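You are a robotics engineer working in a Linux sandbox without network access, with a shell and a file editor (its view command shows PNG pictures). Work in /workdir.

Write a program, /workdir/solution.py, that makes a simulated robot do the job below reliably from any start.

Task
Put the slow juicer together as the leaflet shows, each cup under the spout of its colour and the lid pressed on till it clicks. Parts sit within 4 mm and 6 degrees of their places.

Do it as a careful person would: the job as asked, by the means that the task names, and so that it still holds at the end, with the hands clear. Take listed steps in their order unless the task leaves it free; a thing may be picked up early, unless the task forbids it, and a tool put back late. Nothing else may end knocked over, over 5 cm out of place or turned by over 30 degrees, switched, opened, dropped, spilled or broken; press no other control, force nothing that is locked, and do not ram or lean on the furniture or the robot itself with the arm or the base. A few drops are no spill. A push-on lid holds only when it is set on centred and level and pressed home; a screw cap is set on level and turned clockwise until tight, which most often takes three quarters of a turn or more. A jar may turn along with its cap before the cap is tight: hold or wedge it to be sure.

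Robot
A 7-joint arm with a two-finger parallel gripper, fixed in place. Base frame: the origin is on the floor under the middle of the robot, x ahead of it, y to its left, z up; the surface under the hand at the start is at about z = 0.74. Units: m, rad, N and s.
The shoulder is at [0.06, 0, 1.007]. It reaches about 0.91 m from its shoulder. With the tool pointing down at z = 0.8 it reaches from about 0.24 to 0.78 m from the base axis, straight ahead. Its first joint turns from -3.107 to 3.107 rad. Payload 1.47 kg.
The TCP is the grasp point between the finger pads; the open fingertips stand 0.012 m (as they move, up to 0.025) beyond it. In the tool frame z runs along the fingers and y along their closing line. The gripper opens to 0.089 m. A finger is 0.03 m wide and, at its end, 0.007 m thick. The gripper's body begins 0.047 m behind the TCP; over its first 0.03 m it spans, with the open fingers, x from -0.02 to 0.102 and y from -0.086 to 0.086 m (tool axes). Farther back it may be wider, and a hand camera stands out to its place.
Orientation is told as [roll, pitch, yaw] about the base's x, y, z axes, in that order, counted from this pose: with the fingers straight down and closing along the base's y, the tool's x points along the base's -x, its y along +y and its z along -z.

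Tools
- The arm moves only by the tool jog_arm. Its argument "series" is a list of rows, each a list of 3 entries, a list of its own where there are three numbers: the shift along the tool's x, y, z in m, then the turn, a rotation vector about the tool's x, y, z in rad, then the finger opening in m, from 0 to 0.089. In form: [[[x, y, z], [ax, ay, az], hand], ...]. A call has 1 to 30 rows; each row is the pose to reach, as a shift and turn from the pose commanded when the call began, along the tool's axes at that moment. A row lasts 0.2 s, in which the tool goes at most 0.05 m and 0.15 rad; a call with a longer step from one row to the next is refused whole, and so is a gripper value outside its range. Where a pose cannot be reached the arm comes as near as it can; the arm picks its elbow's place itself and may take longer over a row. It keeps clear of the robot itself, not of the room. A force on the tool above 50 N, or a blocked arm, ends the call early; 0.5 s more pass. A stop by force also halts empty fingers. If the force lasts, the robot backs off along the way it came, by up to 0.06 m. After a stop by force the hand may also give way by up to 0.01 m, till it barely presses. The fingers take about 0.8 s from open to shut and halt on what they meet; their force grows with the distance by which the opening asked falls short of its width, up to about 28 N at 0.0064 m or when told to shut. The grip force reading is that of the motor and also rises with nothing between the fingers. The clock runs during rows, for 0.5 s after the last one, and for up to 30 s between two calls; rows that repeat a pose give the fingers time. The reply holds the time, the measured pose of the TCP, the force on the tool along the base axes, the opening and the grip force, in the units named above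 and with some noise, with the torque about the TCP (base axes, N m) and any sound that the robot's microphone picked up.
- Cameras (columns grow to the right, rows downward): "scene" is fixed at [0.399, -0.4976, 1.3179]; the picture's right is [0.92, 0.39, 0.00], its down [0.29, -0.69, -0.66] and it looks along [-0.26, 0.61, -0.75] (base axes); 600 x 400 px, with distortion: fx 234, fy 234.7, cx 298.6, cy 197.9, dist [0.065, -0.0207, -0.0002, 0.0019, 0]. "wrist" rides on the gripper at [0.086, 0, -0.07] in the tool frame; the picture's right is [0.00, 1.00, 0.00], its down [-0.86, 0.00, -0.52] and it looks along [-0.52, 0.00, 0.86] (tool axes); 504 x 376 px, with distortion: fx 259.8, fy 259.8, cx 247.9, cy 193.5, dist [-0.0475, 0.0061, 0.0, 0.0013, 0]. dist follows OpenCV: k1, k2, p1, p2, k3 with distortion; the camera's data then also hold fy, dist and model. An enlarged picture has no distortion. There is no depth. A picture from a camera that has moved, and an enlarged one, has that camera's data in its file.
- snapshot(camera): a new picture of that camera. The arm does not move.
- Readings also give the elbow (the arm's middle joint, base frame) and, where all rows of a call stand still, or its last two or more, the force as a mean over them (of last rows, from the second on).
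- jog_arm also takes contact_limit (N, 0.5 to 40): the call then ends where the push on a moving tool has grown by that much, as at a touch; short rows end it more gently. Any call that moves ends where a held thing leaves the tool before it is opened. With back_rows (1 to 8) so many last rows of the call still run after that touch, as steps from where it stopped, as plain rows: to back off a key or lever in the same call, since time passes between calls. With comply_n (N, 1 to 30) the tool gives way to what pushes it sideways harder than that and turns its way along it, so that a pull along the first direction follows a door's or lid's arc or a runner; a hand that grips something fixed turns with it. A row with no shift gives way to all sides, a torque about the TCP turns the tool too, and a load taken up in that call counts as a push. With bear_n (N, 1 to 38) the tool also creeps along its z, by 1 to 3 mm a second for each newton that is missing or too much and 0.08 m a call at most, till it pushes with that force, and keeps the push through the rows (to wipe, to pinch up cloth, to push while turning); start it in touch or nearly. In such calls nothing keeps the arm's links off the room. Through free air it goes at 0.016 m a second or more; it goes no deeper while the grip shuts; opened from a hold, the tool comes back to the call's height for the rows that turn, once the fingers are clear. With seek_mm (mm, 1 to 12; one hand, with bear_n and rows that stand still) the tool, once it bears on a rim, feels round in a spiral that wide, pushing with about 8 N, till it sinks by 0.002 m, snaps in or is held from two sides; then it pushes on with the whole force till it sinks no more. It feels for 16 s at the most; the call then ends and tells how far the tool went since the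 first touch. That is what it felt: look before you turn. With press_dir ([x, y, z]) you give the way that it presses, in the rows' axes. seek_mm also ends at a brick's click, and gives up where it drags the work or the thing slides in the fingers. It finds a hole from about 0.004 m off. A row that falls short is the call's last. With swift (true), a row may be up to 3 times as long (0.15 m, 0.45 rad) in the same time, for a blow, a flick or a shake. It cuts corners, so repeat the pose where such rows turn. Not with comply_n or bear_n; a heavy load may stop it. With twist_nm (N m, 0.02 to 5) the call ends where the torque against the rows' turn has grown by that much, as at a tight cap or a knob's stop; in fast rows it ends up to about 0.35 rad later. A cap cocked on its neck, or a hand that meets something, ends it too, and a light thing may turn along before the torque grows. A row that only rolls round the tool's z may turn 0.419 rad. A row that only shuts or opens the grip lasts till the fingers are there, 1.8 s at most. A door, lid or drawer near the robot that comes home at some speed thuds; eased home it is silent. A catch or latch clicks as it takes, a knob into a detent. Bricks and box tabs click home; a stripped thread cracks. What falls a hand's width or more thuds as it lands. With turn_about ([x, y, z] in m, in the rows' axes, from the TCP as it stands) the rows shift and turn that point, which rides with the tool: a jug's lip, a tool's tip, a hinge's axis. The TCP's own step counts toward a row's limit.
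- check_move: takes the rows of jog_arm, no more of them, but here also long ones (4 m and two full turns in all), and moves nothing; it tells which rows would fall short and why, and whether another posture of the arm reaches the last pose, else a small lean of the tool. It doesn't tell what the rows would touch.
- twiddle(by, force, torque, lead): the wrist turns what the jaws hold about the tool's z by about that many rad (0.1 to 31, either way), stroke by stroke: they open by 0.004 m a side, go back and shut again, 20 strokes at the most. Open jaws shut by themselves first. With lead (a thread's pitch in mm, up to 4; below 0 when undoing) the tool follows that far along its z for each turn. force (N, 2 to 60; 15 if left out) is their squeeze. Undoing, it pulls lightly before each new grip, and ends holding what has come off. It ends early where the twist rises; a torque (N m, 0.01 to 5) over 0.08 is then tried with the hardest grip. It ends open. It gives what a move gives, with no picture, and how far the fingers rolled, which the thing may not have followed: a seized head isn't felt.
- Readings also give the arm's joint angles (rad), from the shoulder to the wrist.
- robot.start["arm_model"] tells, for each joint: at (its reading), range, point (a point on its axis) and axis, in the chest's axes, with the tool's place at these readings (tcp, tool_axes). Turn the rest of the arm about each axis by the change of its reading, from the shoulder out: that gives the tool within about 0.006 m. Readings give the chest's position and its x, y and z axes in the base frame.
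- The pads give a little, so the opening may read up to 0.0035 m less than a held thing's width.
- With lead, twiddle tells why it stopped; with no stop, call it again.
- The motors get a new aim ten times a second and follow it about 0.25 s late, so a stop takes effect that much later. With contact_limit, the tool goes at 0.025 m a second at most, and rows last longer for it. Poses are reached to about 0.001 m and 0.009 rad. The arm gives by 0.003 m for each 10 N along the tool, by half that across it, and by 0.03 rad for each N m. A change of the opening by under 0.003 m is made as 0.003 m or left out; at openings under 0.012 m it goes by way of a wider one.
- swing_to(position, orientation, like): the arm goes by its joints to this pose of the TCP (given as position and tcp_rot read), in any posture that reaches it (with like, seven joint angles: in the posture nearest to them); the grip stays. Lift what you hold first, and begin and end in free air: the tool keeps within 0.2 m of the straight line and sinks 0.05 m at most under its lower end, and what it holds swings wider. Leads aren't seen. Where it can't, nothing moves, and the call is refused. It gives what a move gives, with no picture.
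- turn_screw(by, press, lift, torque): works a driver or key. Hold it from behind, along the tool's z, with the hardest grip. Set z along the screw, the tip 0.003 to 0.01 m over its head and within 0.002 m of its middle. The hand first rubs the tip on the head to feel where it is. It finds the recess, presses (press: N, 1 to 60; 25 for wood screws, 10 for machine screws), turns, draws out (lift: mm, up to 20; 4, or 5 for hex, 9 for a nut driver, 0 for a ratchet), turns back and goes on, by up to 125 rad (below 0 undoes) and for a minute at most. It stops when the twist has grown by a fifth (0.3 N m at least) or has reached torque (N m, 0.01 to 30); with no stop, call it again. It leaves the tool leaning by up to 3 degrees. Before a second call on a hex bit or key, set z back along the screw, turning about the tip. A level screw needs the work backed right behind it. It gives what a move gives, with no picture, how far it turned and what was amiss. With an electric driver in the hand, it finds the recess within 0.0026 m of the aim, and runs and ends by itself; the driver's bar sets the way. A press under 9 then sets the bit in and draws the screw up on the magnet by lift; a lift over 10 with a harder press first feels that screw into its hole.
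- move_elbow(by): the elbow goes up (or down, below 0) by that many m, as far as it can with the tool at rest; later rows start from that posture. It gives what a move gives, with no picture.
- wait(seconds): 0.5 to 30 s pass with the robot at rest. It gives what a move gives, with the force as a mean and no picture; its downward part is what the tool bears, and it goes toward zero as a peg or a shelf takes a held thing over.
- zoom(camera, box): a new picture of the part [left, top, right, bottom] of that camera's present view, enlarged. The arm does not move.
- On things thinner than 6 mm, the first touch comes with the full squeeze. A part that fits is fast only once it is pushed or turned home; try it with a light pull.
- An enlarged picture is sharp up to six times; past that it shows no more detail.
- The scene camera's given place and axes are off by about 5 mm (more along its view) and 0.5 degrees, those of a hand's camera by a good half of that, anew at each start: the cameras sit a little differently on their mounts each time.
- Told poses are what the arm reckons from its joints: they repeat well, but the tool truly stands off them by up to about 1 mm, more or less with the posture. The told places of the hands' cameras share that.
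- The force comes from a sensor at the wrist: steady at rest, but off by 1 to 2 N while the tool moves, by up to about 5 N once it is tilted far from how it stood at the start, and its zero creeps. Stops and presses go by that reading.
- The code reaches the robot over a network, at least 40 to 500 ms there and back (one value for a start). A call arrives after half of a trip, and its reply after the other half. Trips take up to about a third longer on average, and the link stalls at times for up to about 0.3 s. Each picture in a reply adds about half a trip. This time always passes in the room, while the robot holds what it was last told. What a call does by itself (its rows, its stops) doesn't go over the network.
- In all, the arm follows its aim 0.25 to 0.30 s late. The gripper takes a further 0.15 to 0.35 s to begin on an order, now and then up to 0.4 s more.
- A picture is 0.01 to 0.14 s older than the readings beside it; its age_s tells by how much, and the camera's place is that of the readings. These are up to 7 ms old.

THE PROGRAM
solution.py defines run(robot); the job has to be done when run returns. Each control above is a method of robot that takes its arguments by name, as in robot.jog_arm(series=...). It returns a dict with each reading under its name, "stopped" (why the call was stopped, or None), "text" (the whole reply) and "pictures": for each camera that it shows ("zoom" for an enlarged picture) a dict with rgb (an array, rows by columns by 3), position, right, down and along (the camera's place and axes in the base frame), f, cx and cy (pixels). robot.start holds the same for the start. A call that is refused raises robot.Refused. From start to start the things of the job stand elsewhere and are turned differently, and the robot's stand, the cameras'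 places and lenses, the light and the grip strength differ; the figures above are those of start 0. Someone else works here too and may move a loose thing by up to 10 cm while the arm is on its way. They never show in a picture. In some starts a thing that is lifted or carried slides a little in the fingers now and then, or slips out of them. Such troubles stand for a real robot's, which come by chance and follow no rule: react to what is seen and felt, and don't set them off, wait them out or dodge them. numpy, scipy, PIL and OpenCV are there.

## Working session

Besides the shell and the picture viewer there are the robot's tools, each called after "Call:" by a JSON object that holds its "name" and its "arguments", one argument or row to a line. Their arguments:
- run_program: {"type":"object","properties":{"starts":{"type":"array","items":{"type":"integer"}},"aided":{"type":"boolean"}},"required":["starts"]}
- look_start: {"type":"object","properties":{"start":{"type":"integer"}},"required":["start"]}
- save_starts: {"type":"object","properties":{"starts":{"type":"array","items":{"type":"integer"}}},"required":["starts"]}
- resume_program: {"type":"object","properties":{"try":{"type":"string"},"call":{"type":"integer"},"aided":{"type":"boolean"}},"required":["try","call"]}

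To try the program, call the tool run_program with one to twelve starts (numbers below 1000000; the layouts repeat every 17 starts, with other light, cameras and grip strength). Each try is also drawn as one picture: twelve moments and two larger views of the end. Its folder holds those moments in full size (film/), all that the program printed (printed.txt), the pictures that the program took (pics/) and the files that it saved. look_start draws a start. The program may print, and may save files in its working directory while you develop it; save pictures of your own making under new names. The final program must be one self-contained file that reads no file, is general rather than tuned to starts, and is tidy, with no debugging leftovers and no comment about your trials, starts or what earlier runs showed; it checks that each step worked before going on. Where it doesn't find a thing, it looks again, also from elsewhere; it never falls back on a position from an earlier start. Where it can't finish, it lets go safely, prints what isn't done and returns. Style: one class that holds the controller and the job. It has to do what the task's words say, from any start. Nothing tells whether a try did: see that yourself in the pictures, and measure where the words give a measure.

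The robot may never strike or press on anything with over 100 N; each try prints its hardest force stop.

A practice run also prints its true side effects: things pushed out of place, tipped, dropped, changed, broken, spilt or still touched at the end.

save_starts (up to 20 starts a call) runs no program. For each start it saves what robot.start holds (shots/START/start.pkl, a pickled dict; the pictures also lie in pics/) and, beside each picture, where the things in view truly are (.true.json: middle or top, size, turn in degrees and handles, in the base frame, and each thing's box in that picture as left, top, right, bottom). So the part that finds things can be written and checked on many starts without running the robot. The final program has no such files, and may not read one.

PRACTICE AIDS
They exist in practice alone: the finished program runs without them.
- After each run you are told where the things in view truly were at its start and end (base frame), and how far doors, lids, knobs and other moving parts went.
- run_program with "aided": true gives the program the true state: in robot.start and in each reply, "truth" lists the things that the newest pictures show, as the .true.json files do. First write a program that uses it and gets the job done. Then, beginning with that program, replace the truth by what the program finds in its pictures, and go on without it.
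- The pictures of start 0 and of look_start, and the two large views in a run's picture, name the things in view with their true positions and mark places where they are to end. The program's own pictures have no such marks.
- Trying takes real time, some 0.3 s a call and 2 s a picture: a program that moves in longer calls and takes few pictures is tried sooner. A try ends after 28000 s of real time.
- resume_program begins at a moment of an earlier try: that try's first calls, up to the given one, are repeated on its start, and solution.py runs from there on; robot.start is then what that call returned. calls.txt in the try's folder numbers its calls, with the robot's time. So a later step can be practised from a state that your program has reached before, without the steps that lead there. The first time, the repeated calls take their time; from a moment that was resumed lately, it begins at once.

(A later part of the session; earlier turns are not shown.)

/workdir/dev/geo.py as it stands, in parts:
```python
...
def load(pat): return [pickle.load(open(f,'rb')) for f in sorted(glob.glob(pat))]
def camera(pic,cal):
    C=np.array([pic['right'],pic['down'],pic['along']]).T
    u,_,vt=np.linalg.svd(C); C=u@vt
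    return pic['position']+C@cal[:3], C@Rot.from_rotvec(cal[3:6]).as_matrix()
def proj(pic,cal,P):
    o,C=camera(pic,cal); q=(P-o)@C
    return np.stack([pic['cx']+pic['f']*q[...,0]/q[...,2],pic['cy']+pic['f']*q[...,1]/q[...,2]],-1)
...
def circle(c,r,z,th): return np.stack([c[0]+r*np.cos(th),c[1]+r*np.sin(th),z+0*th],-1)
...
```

View /workdir/dev/a.png

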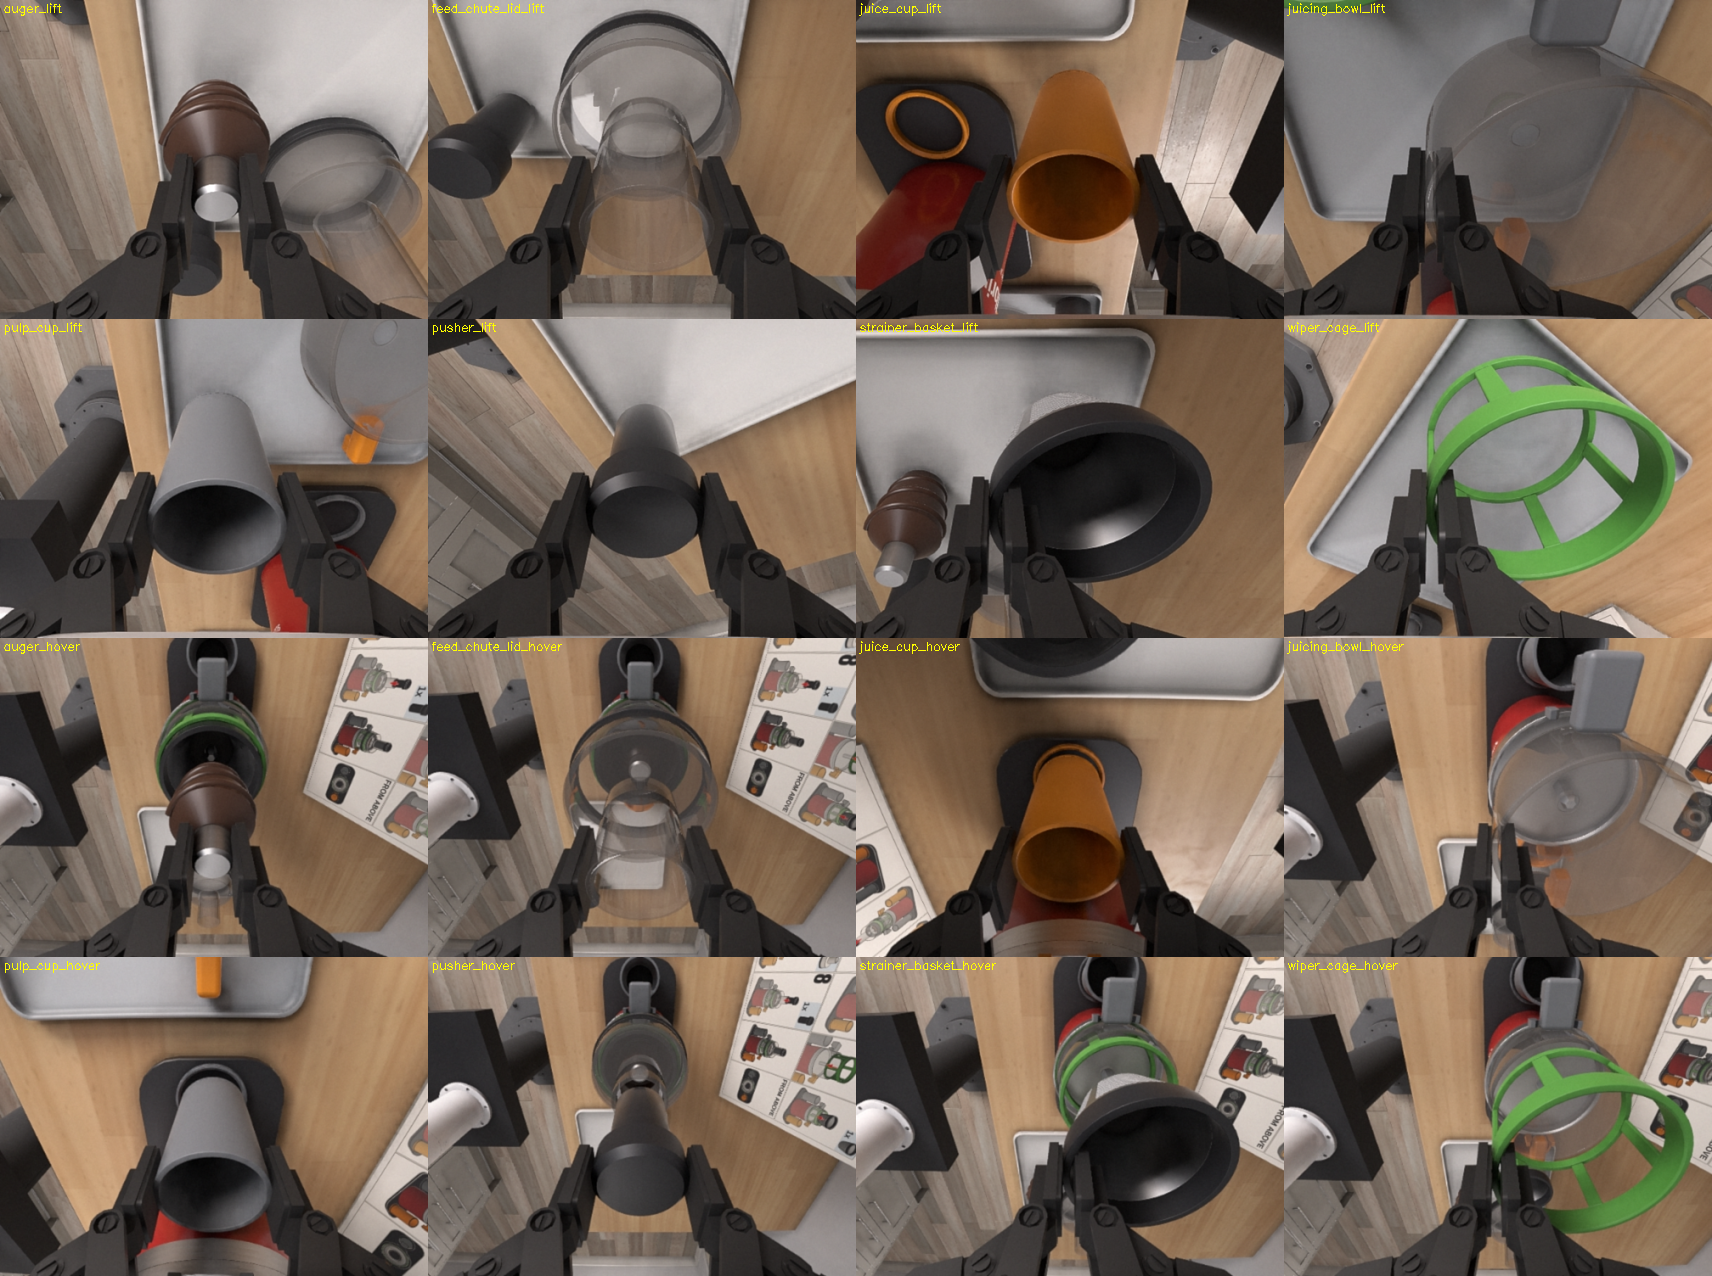

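View /workdir/dev/m_wrist0.png

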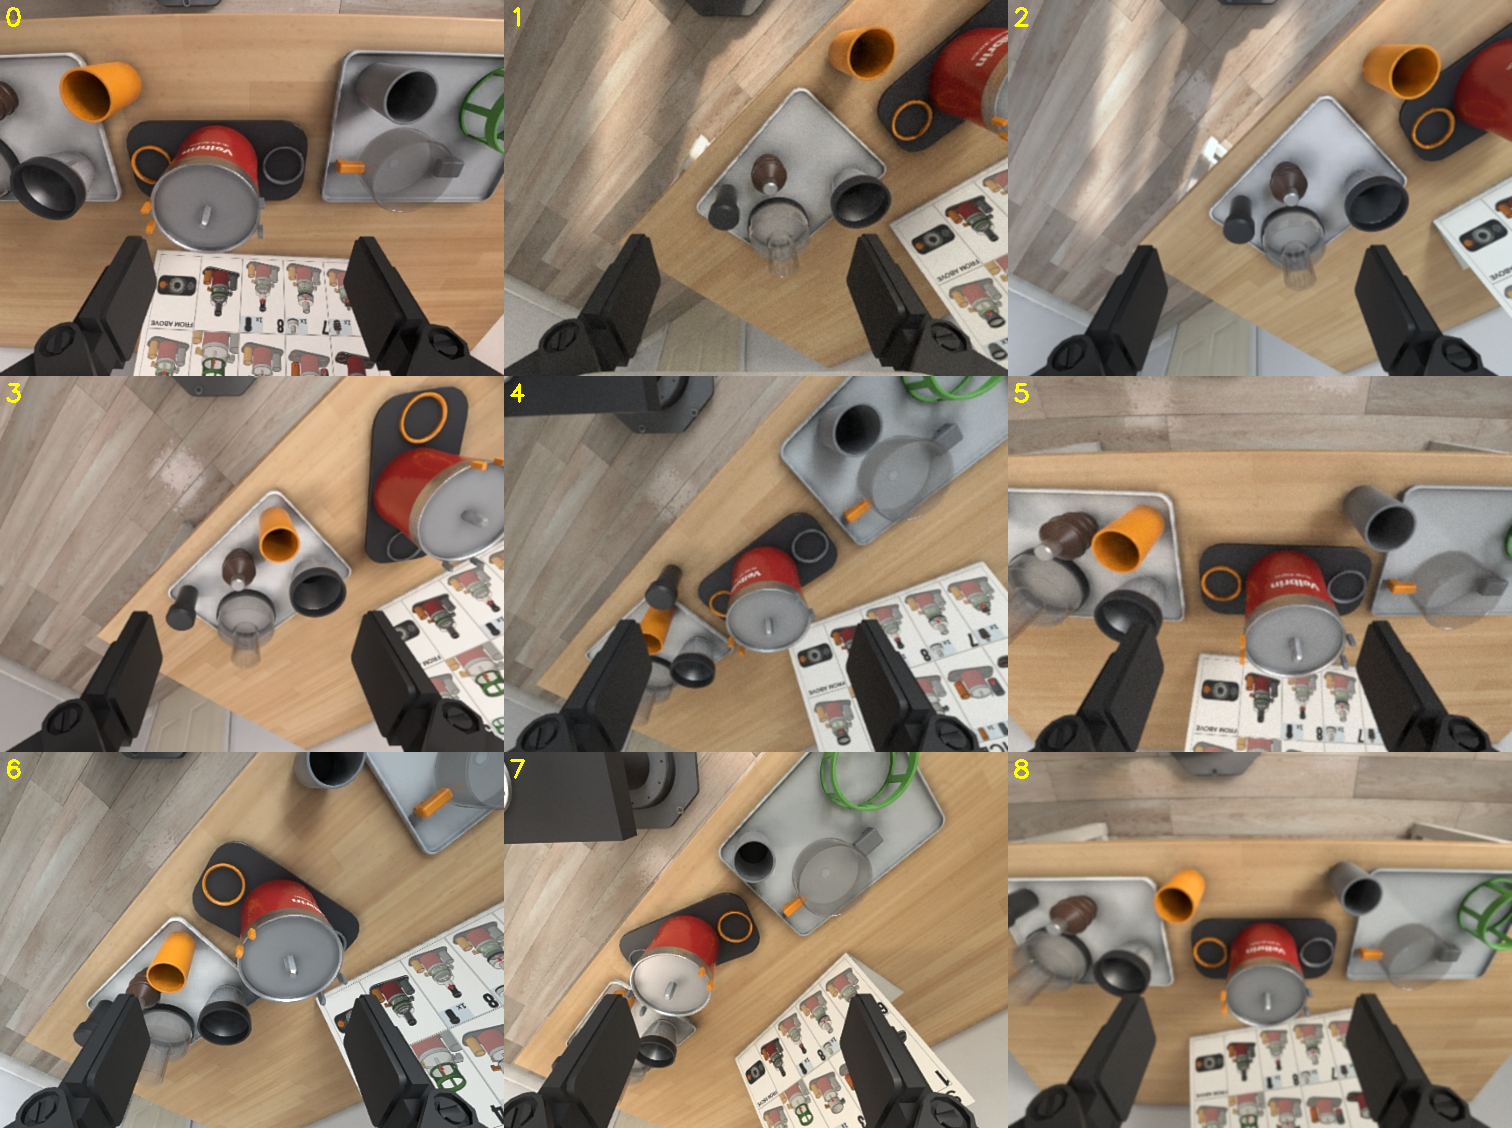

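View /workdir/dev/m_wrist1.png

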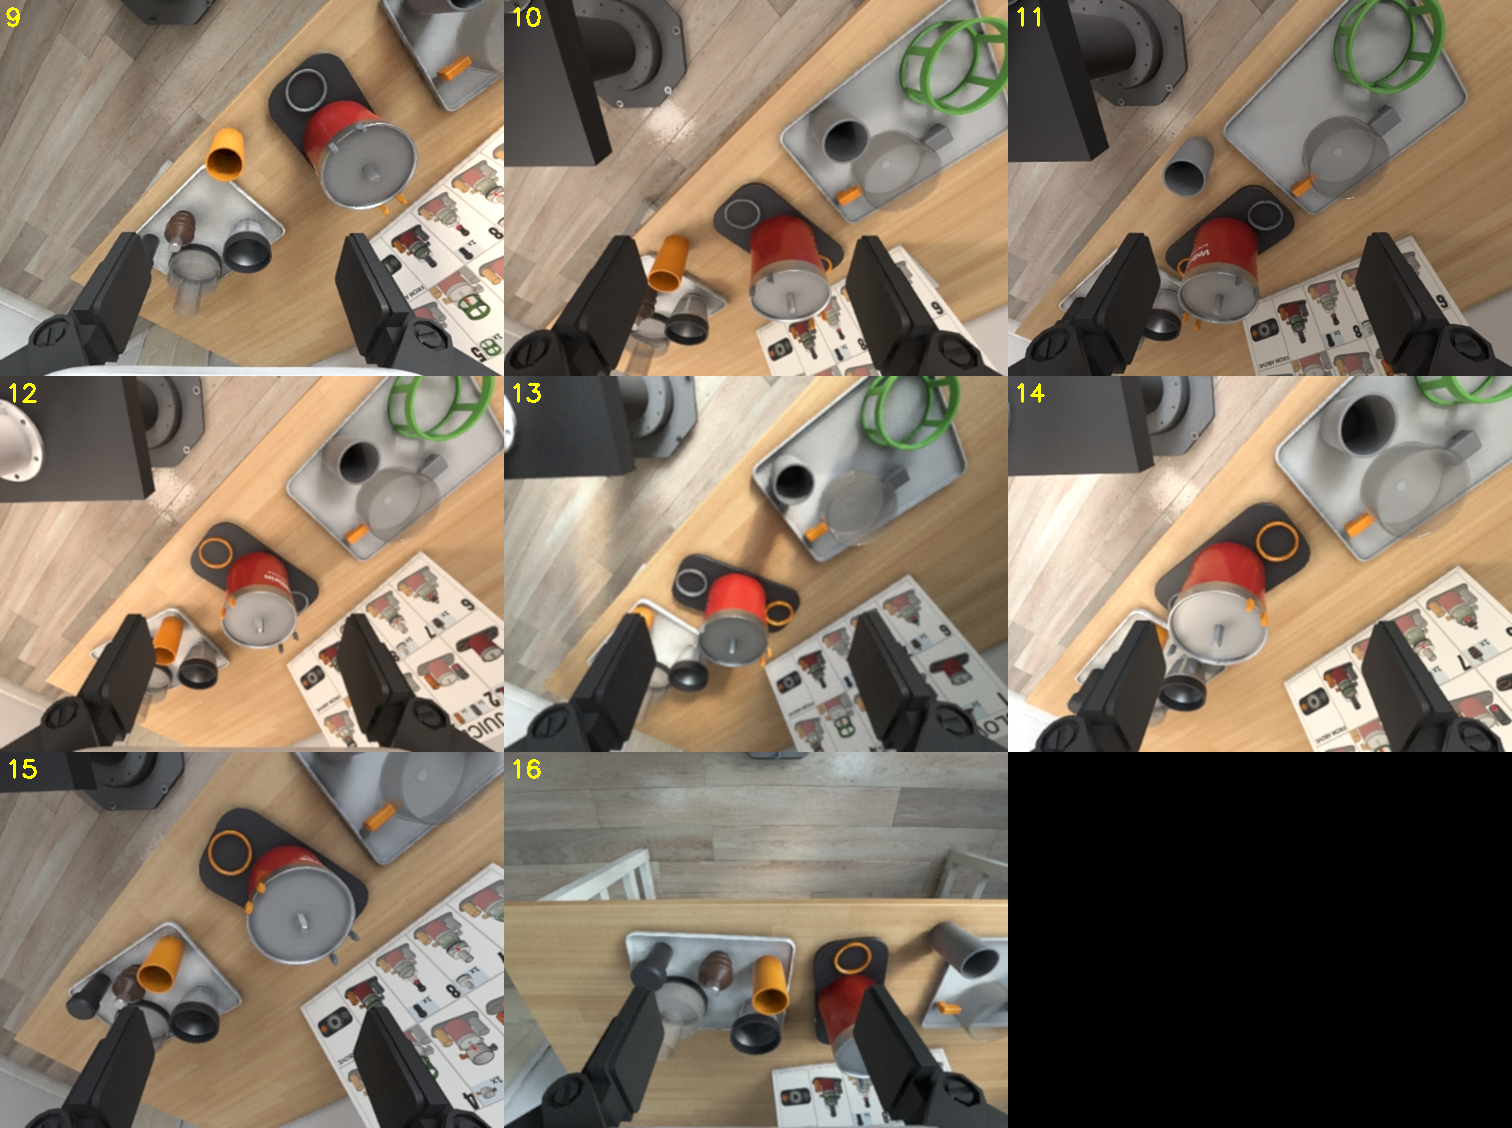

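```bash
cd /workdir; cat runs/008_start0/solution.py | tail -70; python - <<'E'
import pickle
d=pickle.load(open('shots/0/start.pkl','rb'))
print(d.keys()); print(d['arm_model']); print({k:(v if k!='rgb' else v.shape) for k,v in d['pictures']['wrist'].items()})
print(d['text'])
E
```

```text
        dy=wrap(y1-y0); j7=s.q[6]+(s.az(p)-s.az(s.p))-dy
        if j7>np.pi: dy+=2*np.pi
        if j7<-np.pi: dy-=2*np.pi
        w=Rot.from_matrix((rz(dy)@s.R).T@R).as_rotvec()
        n=int(max(1,np.ceil(np.linalg.norm(p-s.p)/step),np.ceil(np.hypot(dy,np.linalg.norm(w))/0.125)))
        poses=[(s.p+(p-s.p)*i/n,rz(dy*i/n)@s.R@Rot.from_rotvec(w*i/n).as_matrix()) for i in range(1,n+1)]
        poses+=[poses[-1]]*hold
        m=int(np.ceil(len(poses)/24))
        for c in np.array_split(np.arange(len(poses)),m):
            s.jog([poses[i] for i in c],**kw)
            if s.last['stopped']: break
        return s.last
    def grip(s,g,n=2):
        s.g=g; return s.jog([(s.p,s.R)]*n)
    def save(s,name,pic):
        pic=dict(pic); pic['tcp']=s.p; pic['R']=s.R; pic['q']=s.q; pic['gap']=s.last['finger_gap']
        cv2.imwrite(name+'.png',pic['rgb'][:,:,::-1]); pickle.dump(pic,open(name+'.pkl','wb'))
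    def zoom_at(s,P,rad,cam='wrist'):
        if cam=='wrist':
            pic=dict(position=s.p+s.R@CAMP,right=s.R@[0,1,0],down=s.R@[-0.8555,0,-0.5177],along=s.R@CAMA,f=259.8,cx=247.9,cy=193.5,dist=[-0.0475,0.0061,0,0.0013,0]); H,W=376,504
        else: pic=s.r.start['pictures']['scene']; H,W=400,600
        u=proj(pic,P)[0]; d=(P-pic['position'])@pic['along']; h=pic['f']*rad/d; w=h*W/H
        box=[max(0,u[0]-w),max(0,u[1]-h),min(W,u[0]+w),min(H,u[1]+h)]
        r=s.r.zoom(camera=cam,box=[float(x) for x in box]); s.truth={t['name']:t for t in r.get('truth',[])}
        return r['pictures']['zoom']
def tip(g): return 0.012+np.sqrt(0.055**2-(g/2-0.009)**2)-0.042
UP=np.array([0,0,1.])
def run(robot):
    b=B(robot)
    T={t['name']:t for t in robot.start['truth']}
    C=np.array([0.4982,0.1603,0.74]); by=-np.pi/2; u=np.array([np.cos(by),np.sin(by),0])
    b.swing([0.45,0.1,1.15],orient(np.pi))
    steps=[('juice cup',0.095,0,0.058,0.022,C+u*0.102+UP*0.012,np.pi/2,np.pi/2),
      ('pulp cup',0.095,0,0.058,0.022,C-u*0.102+UP*0.012,-np.pi/2,-np.pi/2),
      ('juicing bowl',0.058,0.0562,0.004,0.025,C+UP*0.136,-np.pi/2,-np.pi/2),
      ('wiper cage',0.068,0.051,0.004,0.012,C+UP*0.140,-np.pi/2+0.6,-np.pi/2),
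      ('strainer basket',0.082,0.0447,0.005,0.012,C+UP*0.140,-np.pi/2,-np.pi/2),
      ('auger',0.091,0,0.022,0.018,C+UP*0.143,-np.pi/2,-np.pi/2),
      ('feed chute lid',0.125,0,0.051,0.03,C+UP*0.184,-np.pi/2,-np.pi/2),
      ('pusher',0.088,0,0.052,0.018,C+UP*0.243,-np.pi/2-0.5,-np.pi/2)]
    for n,h,wr,w,dep,goal,y0,y1 in steps:
        print('=====',n); k=n.replace(' ','_')
        foot=np.array(T[n]['centre'][:2]+[T[n]['foot_top_z'][0]])+[0.0002,0.0002,0]
        R=orient(y0); off=lambda R:-wr*R[:,1]+UP*(h-dep+tip(w))
        og=min(0.089,w+0.024)
        b.go([*b.p[:2],max(b.p[2],1.05)],g=og)
        p=foot+off(R)
        b.go([*p[:2],b.p[2]],R)
        b.go(p+UP*0.06,R,hold=2); b.save(k+'_pre',b.zoom_at(foot+UP*h*0.6,0.08))
        b.go(p,R,step=0.02,hold=1)
        b.grip(0.0,2); b.save(k+'_grip',robot.snapshot(camera='wrist')['pictures']['wrist'])
        b.go(p+UP*0.03,R,step=0.02,hold=4); b.save(k+'_lift',b.zoom_at(foot+UP*(h*0.6+0.03),0.08)); print(b.truth.get(n))
        R1=orient(y1); p1=goal+off(R1)
        top={'juice cup':0.02,'pulp cup':0.02,'juicing bowl':0.166,'wiper cage':0.194,'strainer basket':0.208,'auger':0.222,'feed chute lid':0.235,'pusher':0.31}[n]+0.74
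        zc=max(top+0.02,0.89)+off(R1)[2]
        b.go([*p[:2],zc],R); b.go([*p1[:2],zc],R1,hold=2)
        ph=np.array([*p1[:2],top+0.01+off(R1)[2]])
        b.go(ph,R1,hold=2); b.go(ph,R1,hold=3)
        b.save(k+'_hover',robot.snapshot(camera='wrist')['pictures']['wrist']); b.save(k+'_hovz',b.zoom_at(b.p-off(R1)+UP*h*0.5,0.08)); print(b.truth.get(n))
        b.go(p1-UP*0.01,R1,step=0.005,contact_limit=6)
        print('foot at',b.p-off(R1)-C)
        b.save(k+'_down',b.zoom_at(b.p-off(R1)+UP*h*0.5,0.08)); print(b.truth.get(n))
        if 'lid' in n:
            for i in range(6):
                b.go(b.p-UP*0.002,b.R,step=0.001,hold=2); print('foot at',b.p-off(R1)-C)
                if abs(b.last['wrist_force'][2])>33: break
        b.grip(og,2)
        b.go(b.p+UP*0.07,b.R,step=0.02,hold=2)
        b.save(k+'_after',b.zoom_at(goal+UP*h*0.6,0.085)); print(b.truth.get(n))
        b.save(k+'_scene',b.zoom_at(goal+UP*h*0.3,0.1,'scene'))
dict_keys(['stopped', 'text', 'time', 'position', 'tcp_rot', 'wrist_force', 'wrist_torque', 'finger_gap', 'grip_force', 'joint angles', 'elbow', 'chest position', 'chest axes', 'pictures', 'arm_model'])
{'at': [0.9444, -0.25168, -0.36024, 2.04849, -0.09041, 1.33029, -2.52497], 'range': [[-3.05433, 3.05433], [-2.02458, 2.05949], [-3.05433, 3.05433], [-0.05236, 3.15905], [-3.05433, 3.05433], [-1.65806, 3.10669], [-3.05433, 3.05433]], 'point': [[0.06, 0.0, 0.0], [0.06, 0.0, 0.0], [0.0172, -0.0591, 0.2838], [0.0601, -0.0314, 0.296], [0.3506, 0.1658, 0.2894], [0.3506, 0.1658, 0.2894], [0.4126, 0.2097, 0.1924]], 'axis': [[0.0, 0.0, 1.0], [-0.8102, 0.5862, 0.0], [-0.146, -0.2017, 0.9685], [-0.558, 0.8252, 0.0878], [0.7925, 0.5613, -0.2383], [-0.578, 0.8161, 0.0], [0.0, 0.0, -1.0]], 'slides': [False, False, False, False, False, False, False], 'tcp':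 [0.4126, 0.2097, 0.0426], 'tool_axes': [[-1.0, 0.0003, 0.0], [0.0003, 1.0, 0.0], [0.0, 0.0, -1.0]]}
{'position': array([0.326 , 0.2105, 1.1194]), 'right': array([-1.e-04,  1.e+00,  4.e-04]), 'down': array([ 8.555e-01, -1.000e-04,  5.177e-01]), 'along': array([ 5.177e-01,  4.000e-04, -8.555e-01]), 'f': 259.8, 'cx': 247.9, 'cy': 193.5, 'fy': 259.8, 'dist': array([-0.0475,  0.0061,  0.    ,  0.0013,  0.    ]), 'model': 'radial', 'age_s': 0.05, 'rgb': (376, 504, 3)}
time: 0.0
position: [0.4125, 0.2099, 1.0496]
tcp_rot: [0.0, 0.0, 0.0]
wrist_force: [0.0, 0.0, 0.0]
wrist_torque: [0.0, 0.0, 0.0]
finger_gap: 0.0887
grip_force: 0.1
joint angles: [0.944, -0.251, -0.36, 2.049, -0.091, 1.33, -2.525]
elbow: [0.06, -0.031, 1.303]
chest position: [-0.0001, 0.0, 1.0069]
chest axes: [[1.0, 0.0004, 0.0], [-0.0004, 1.0, 0.0], [0.0, 0.0, 1.0]]
```

```bash
cd /workdir; df -h . | tail -1; du -sh runs; cat > dev/hand.py <<'E'
from geo import *
def tip(g): return np.sqrt(0.055**2-(g/2-0.009)**2)-0.030
def hand(g):
    t=tip(g); balls=[]
    for s in (-1,1):
        for x in (-0.011,0,0.011):
            balls+=[(x,s*(g/2+0.0045+0.07*b),t-b,0.0055+0.07*b) for b in (0.004,0.012,0.02,0.028,0.036)]
        for k in np.linspace(0,1,5):
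            a=np.array([s*(g/2+0.013),t-0.045]); b=np.array([s*(0.05+0.25*g),t-0.068])
            for x in (-0.004,0.004): balls.append((x,*(a+k*(b-a)),0.012))
            b=np.array([s*0.015,-0.065])
            for x in (-0.006,0.006): balls.append((x,*(a+k*(b-a)),0.011))
    return np.array(balls)
if __name__=='__main__':
    cal=np.load('cal1.npy'); ims=[]
    for f in ['auger_hover','juice_cup_hover','wiper_cage_hover','juice_cup_pre','auger_pre','wiper_cage_pre']:
        p=pickle.load(open(f'../runs/008_start0/{f}.pkl','rb')); im=np.uint8(255*(p['rgb'][:,:,::-1]/255.)**0.6); H=hand(p['gap'])
        P=p['tcp']+H[:,:3]@p['R'].T; o,C=camera(p,cal); d=((P-o)@C)[:,2]; uv=proj(p,cal,P)
        m=np.zeros(im.shape[:2],np.uint8)
        for u,r in zip(uv,p['f']*H[:,3]/d): cv2.circle(m,(int(u[0]),int(u[1])),int(r),255,-1)
        im=np.ascontiguousarray(im); cv2.drawContours(im,cv2.findContours(m,cv2.RETR_LIST,cv2.CHAIN_APPROX_NONE)[0],-1,(0,255,255),1); ims.append(cv2.resize(im,(504,376))); print(p['rgb'].shape,p['f'],p['gap'])
    cv2.imwrite('a.png',np.vstack([np.hstack(ims[:3]),np.hstack(ims[3:])]))
E
cd dev; python hand.py
```

```text
/dev/vda        252G  1.7G   80G   2% /
255M	runs
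(376, 504, 3) 259.8 0.0221
(376, 504, 3) 259.8 0.0575
(376, 504, 3) 259.8 0.0061
(376, 504, 3) 429.7 0.0819
(376, 504, 3) 443.0 0.0459
(376, 504, 3) 432.3 0.0279
```

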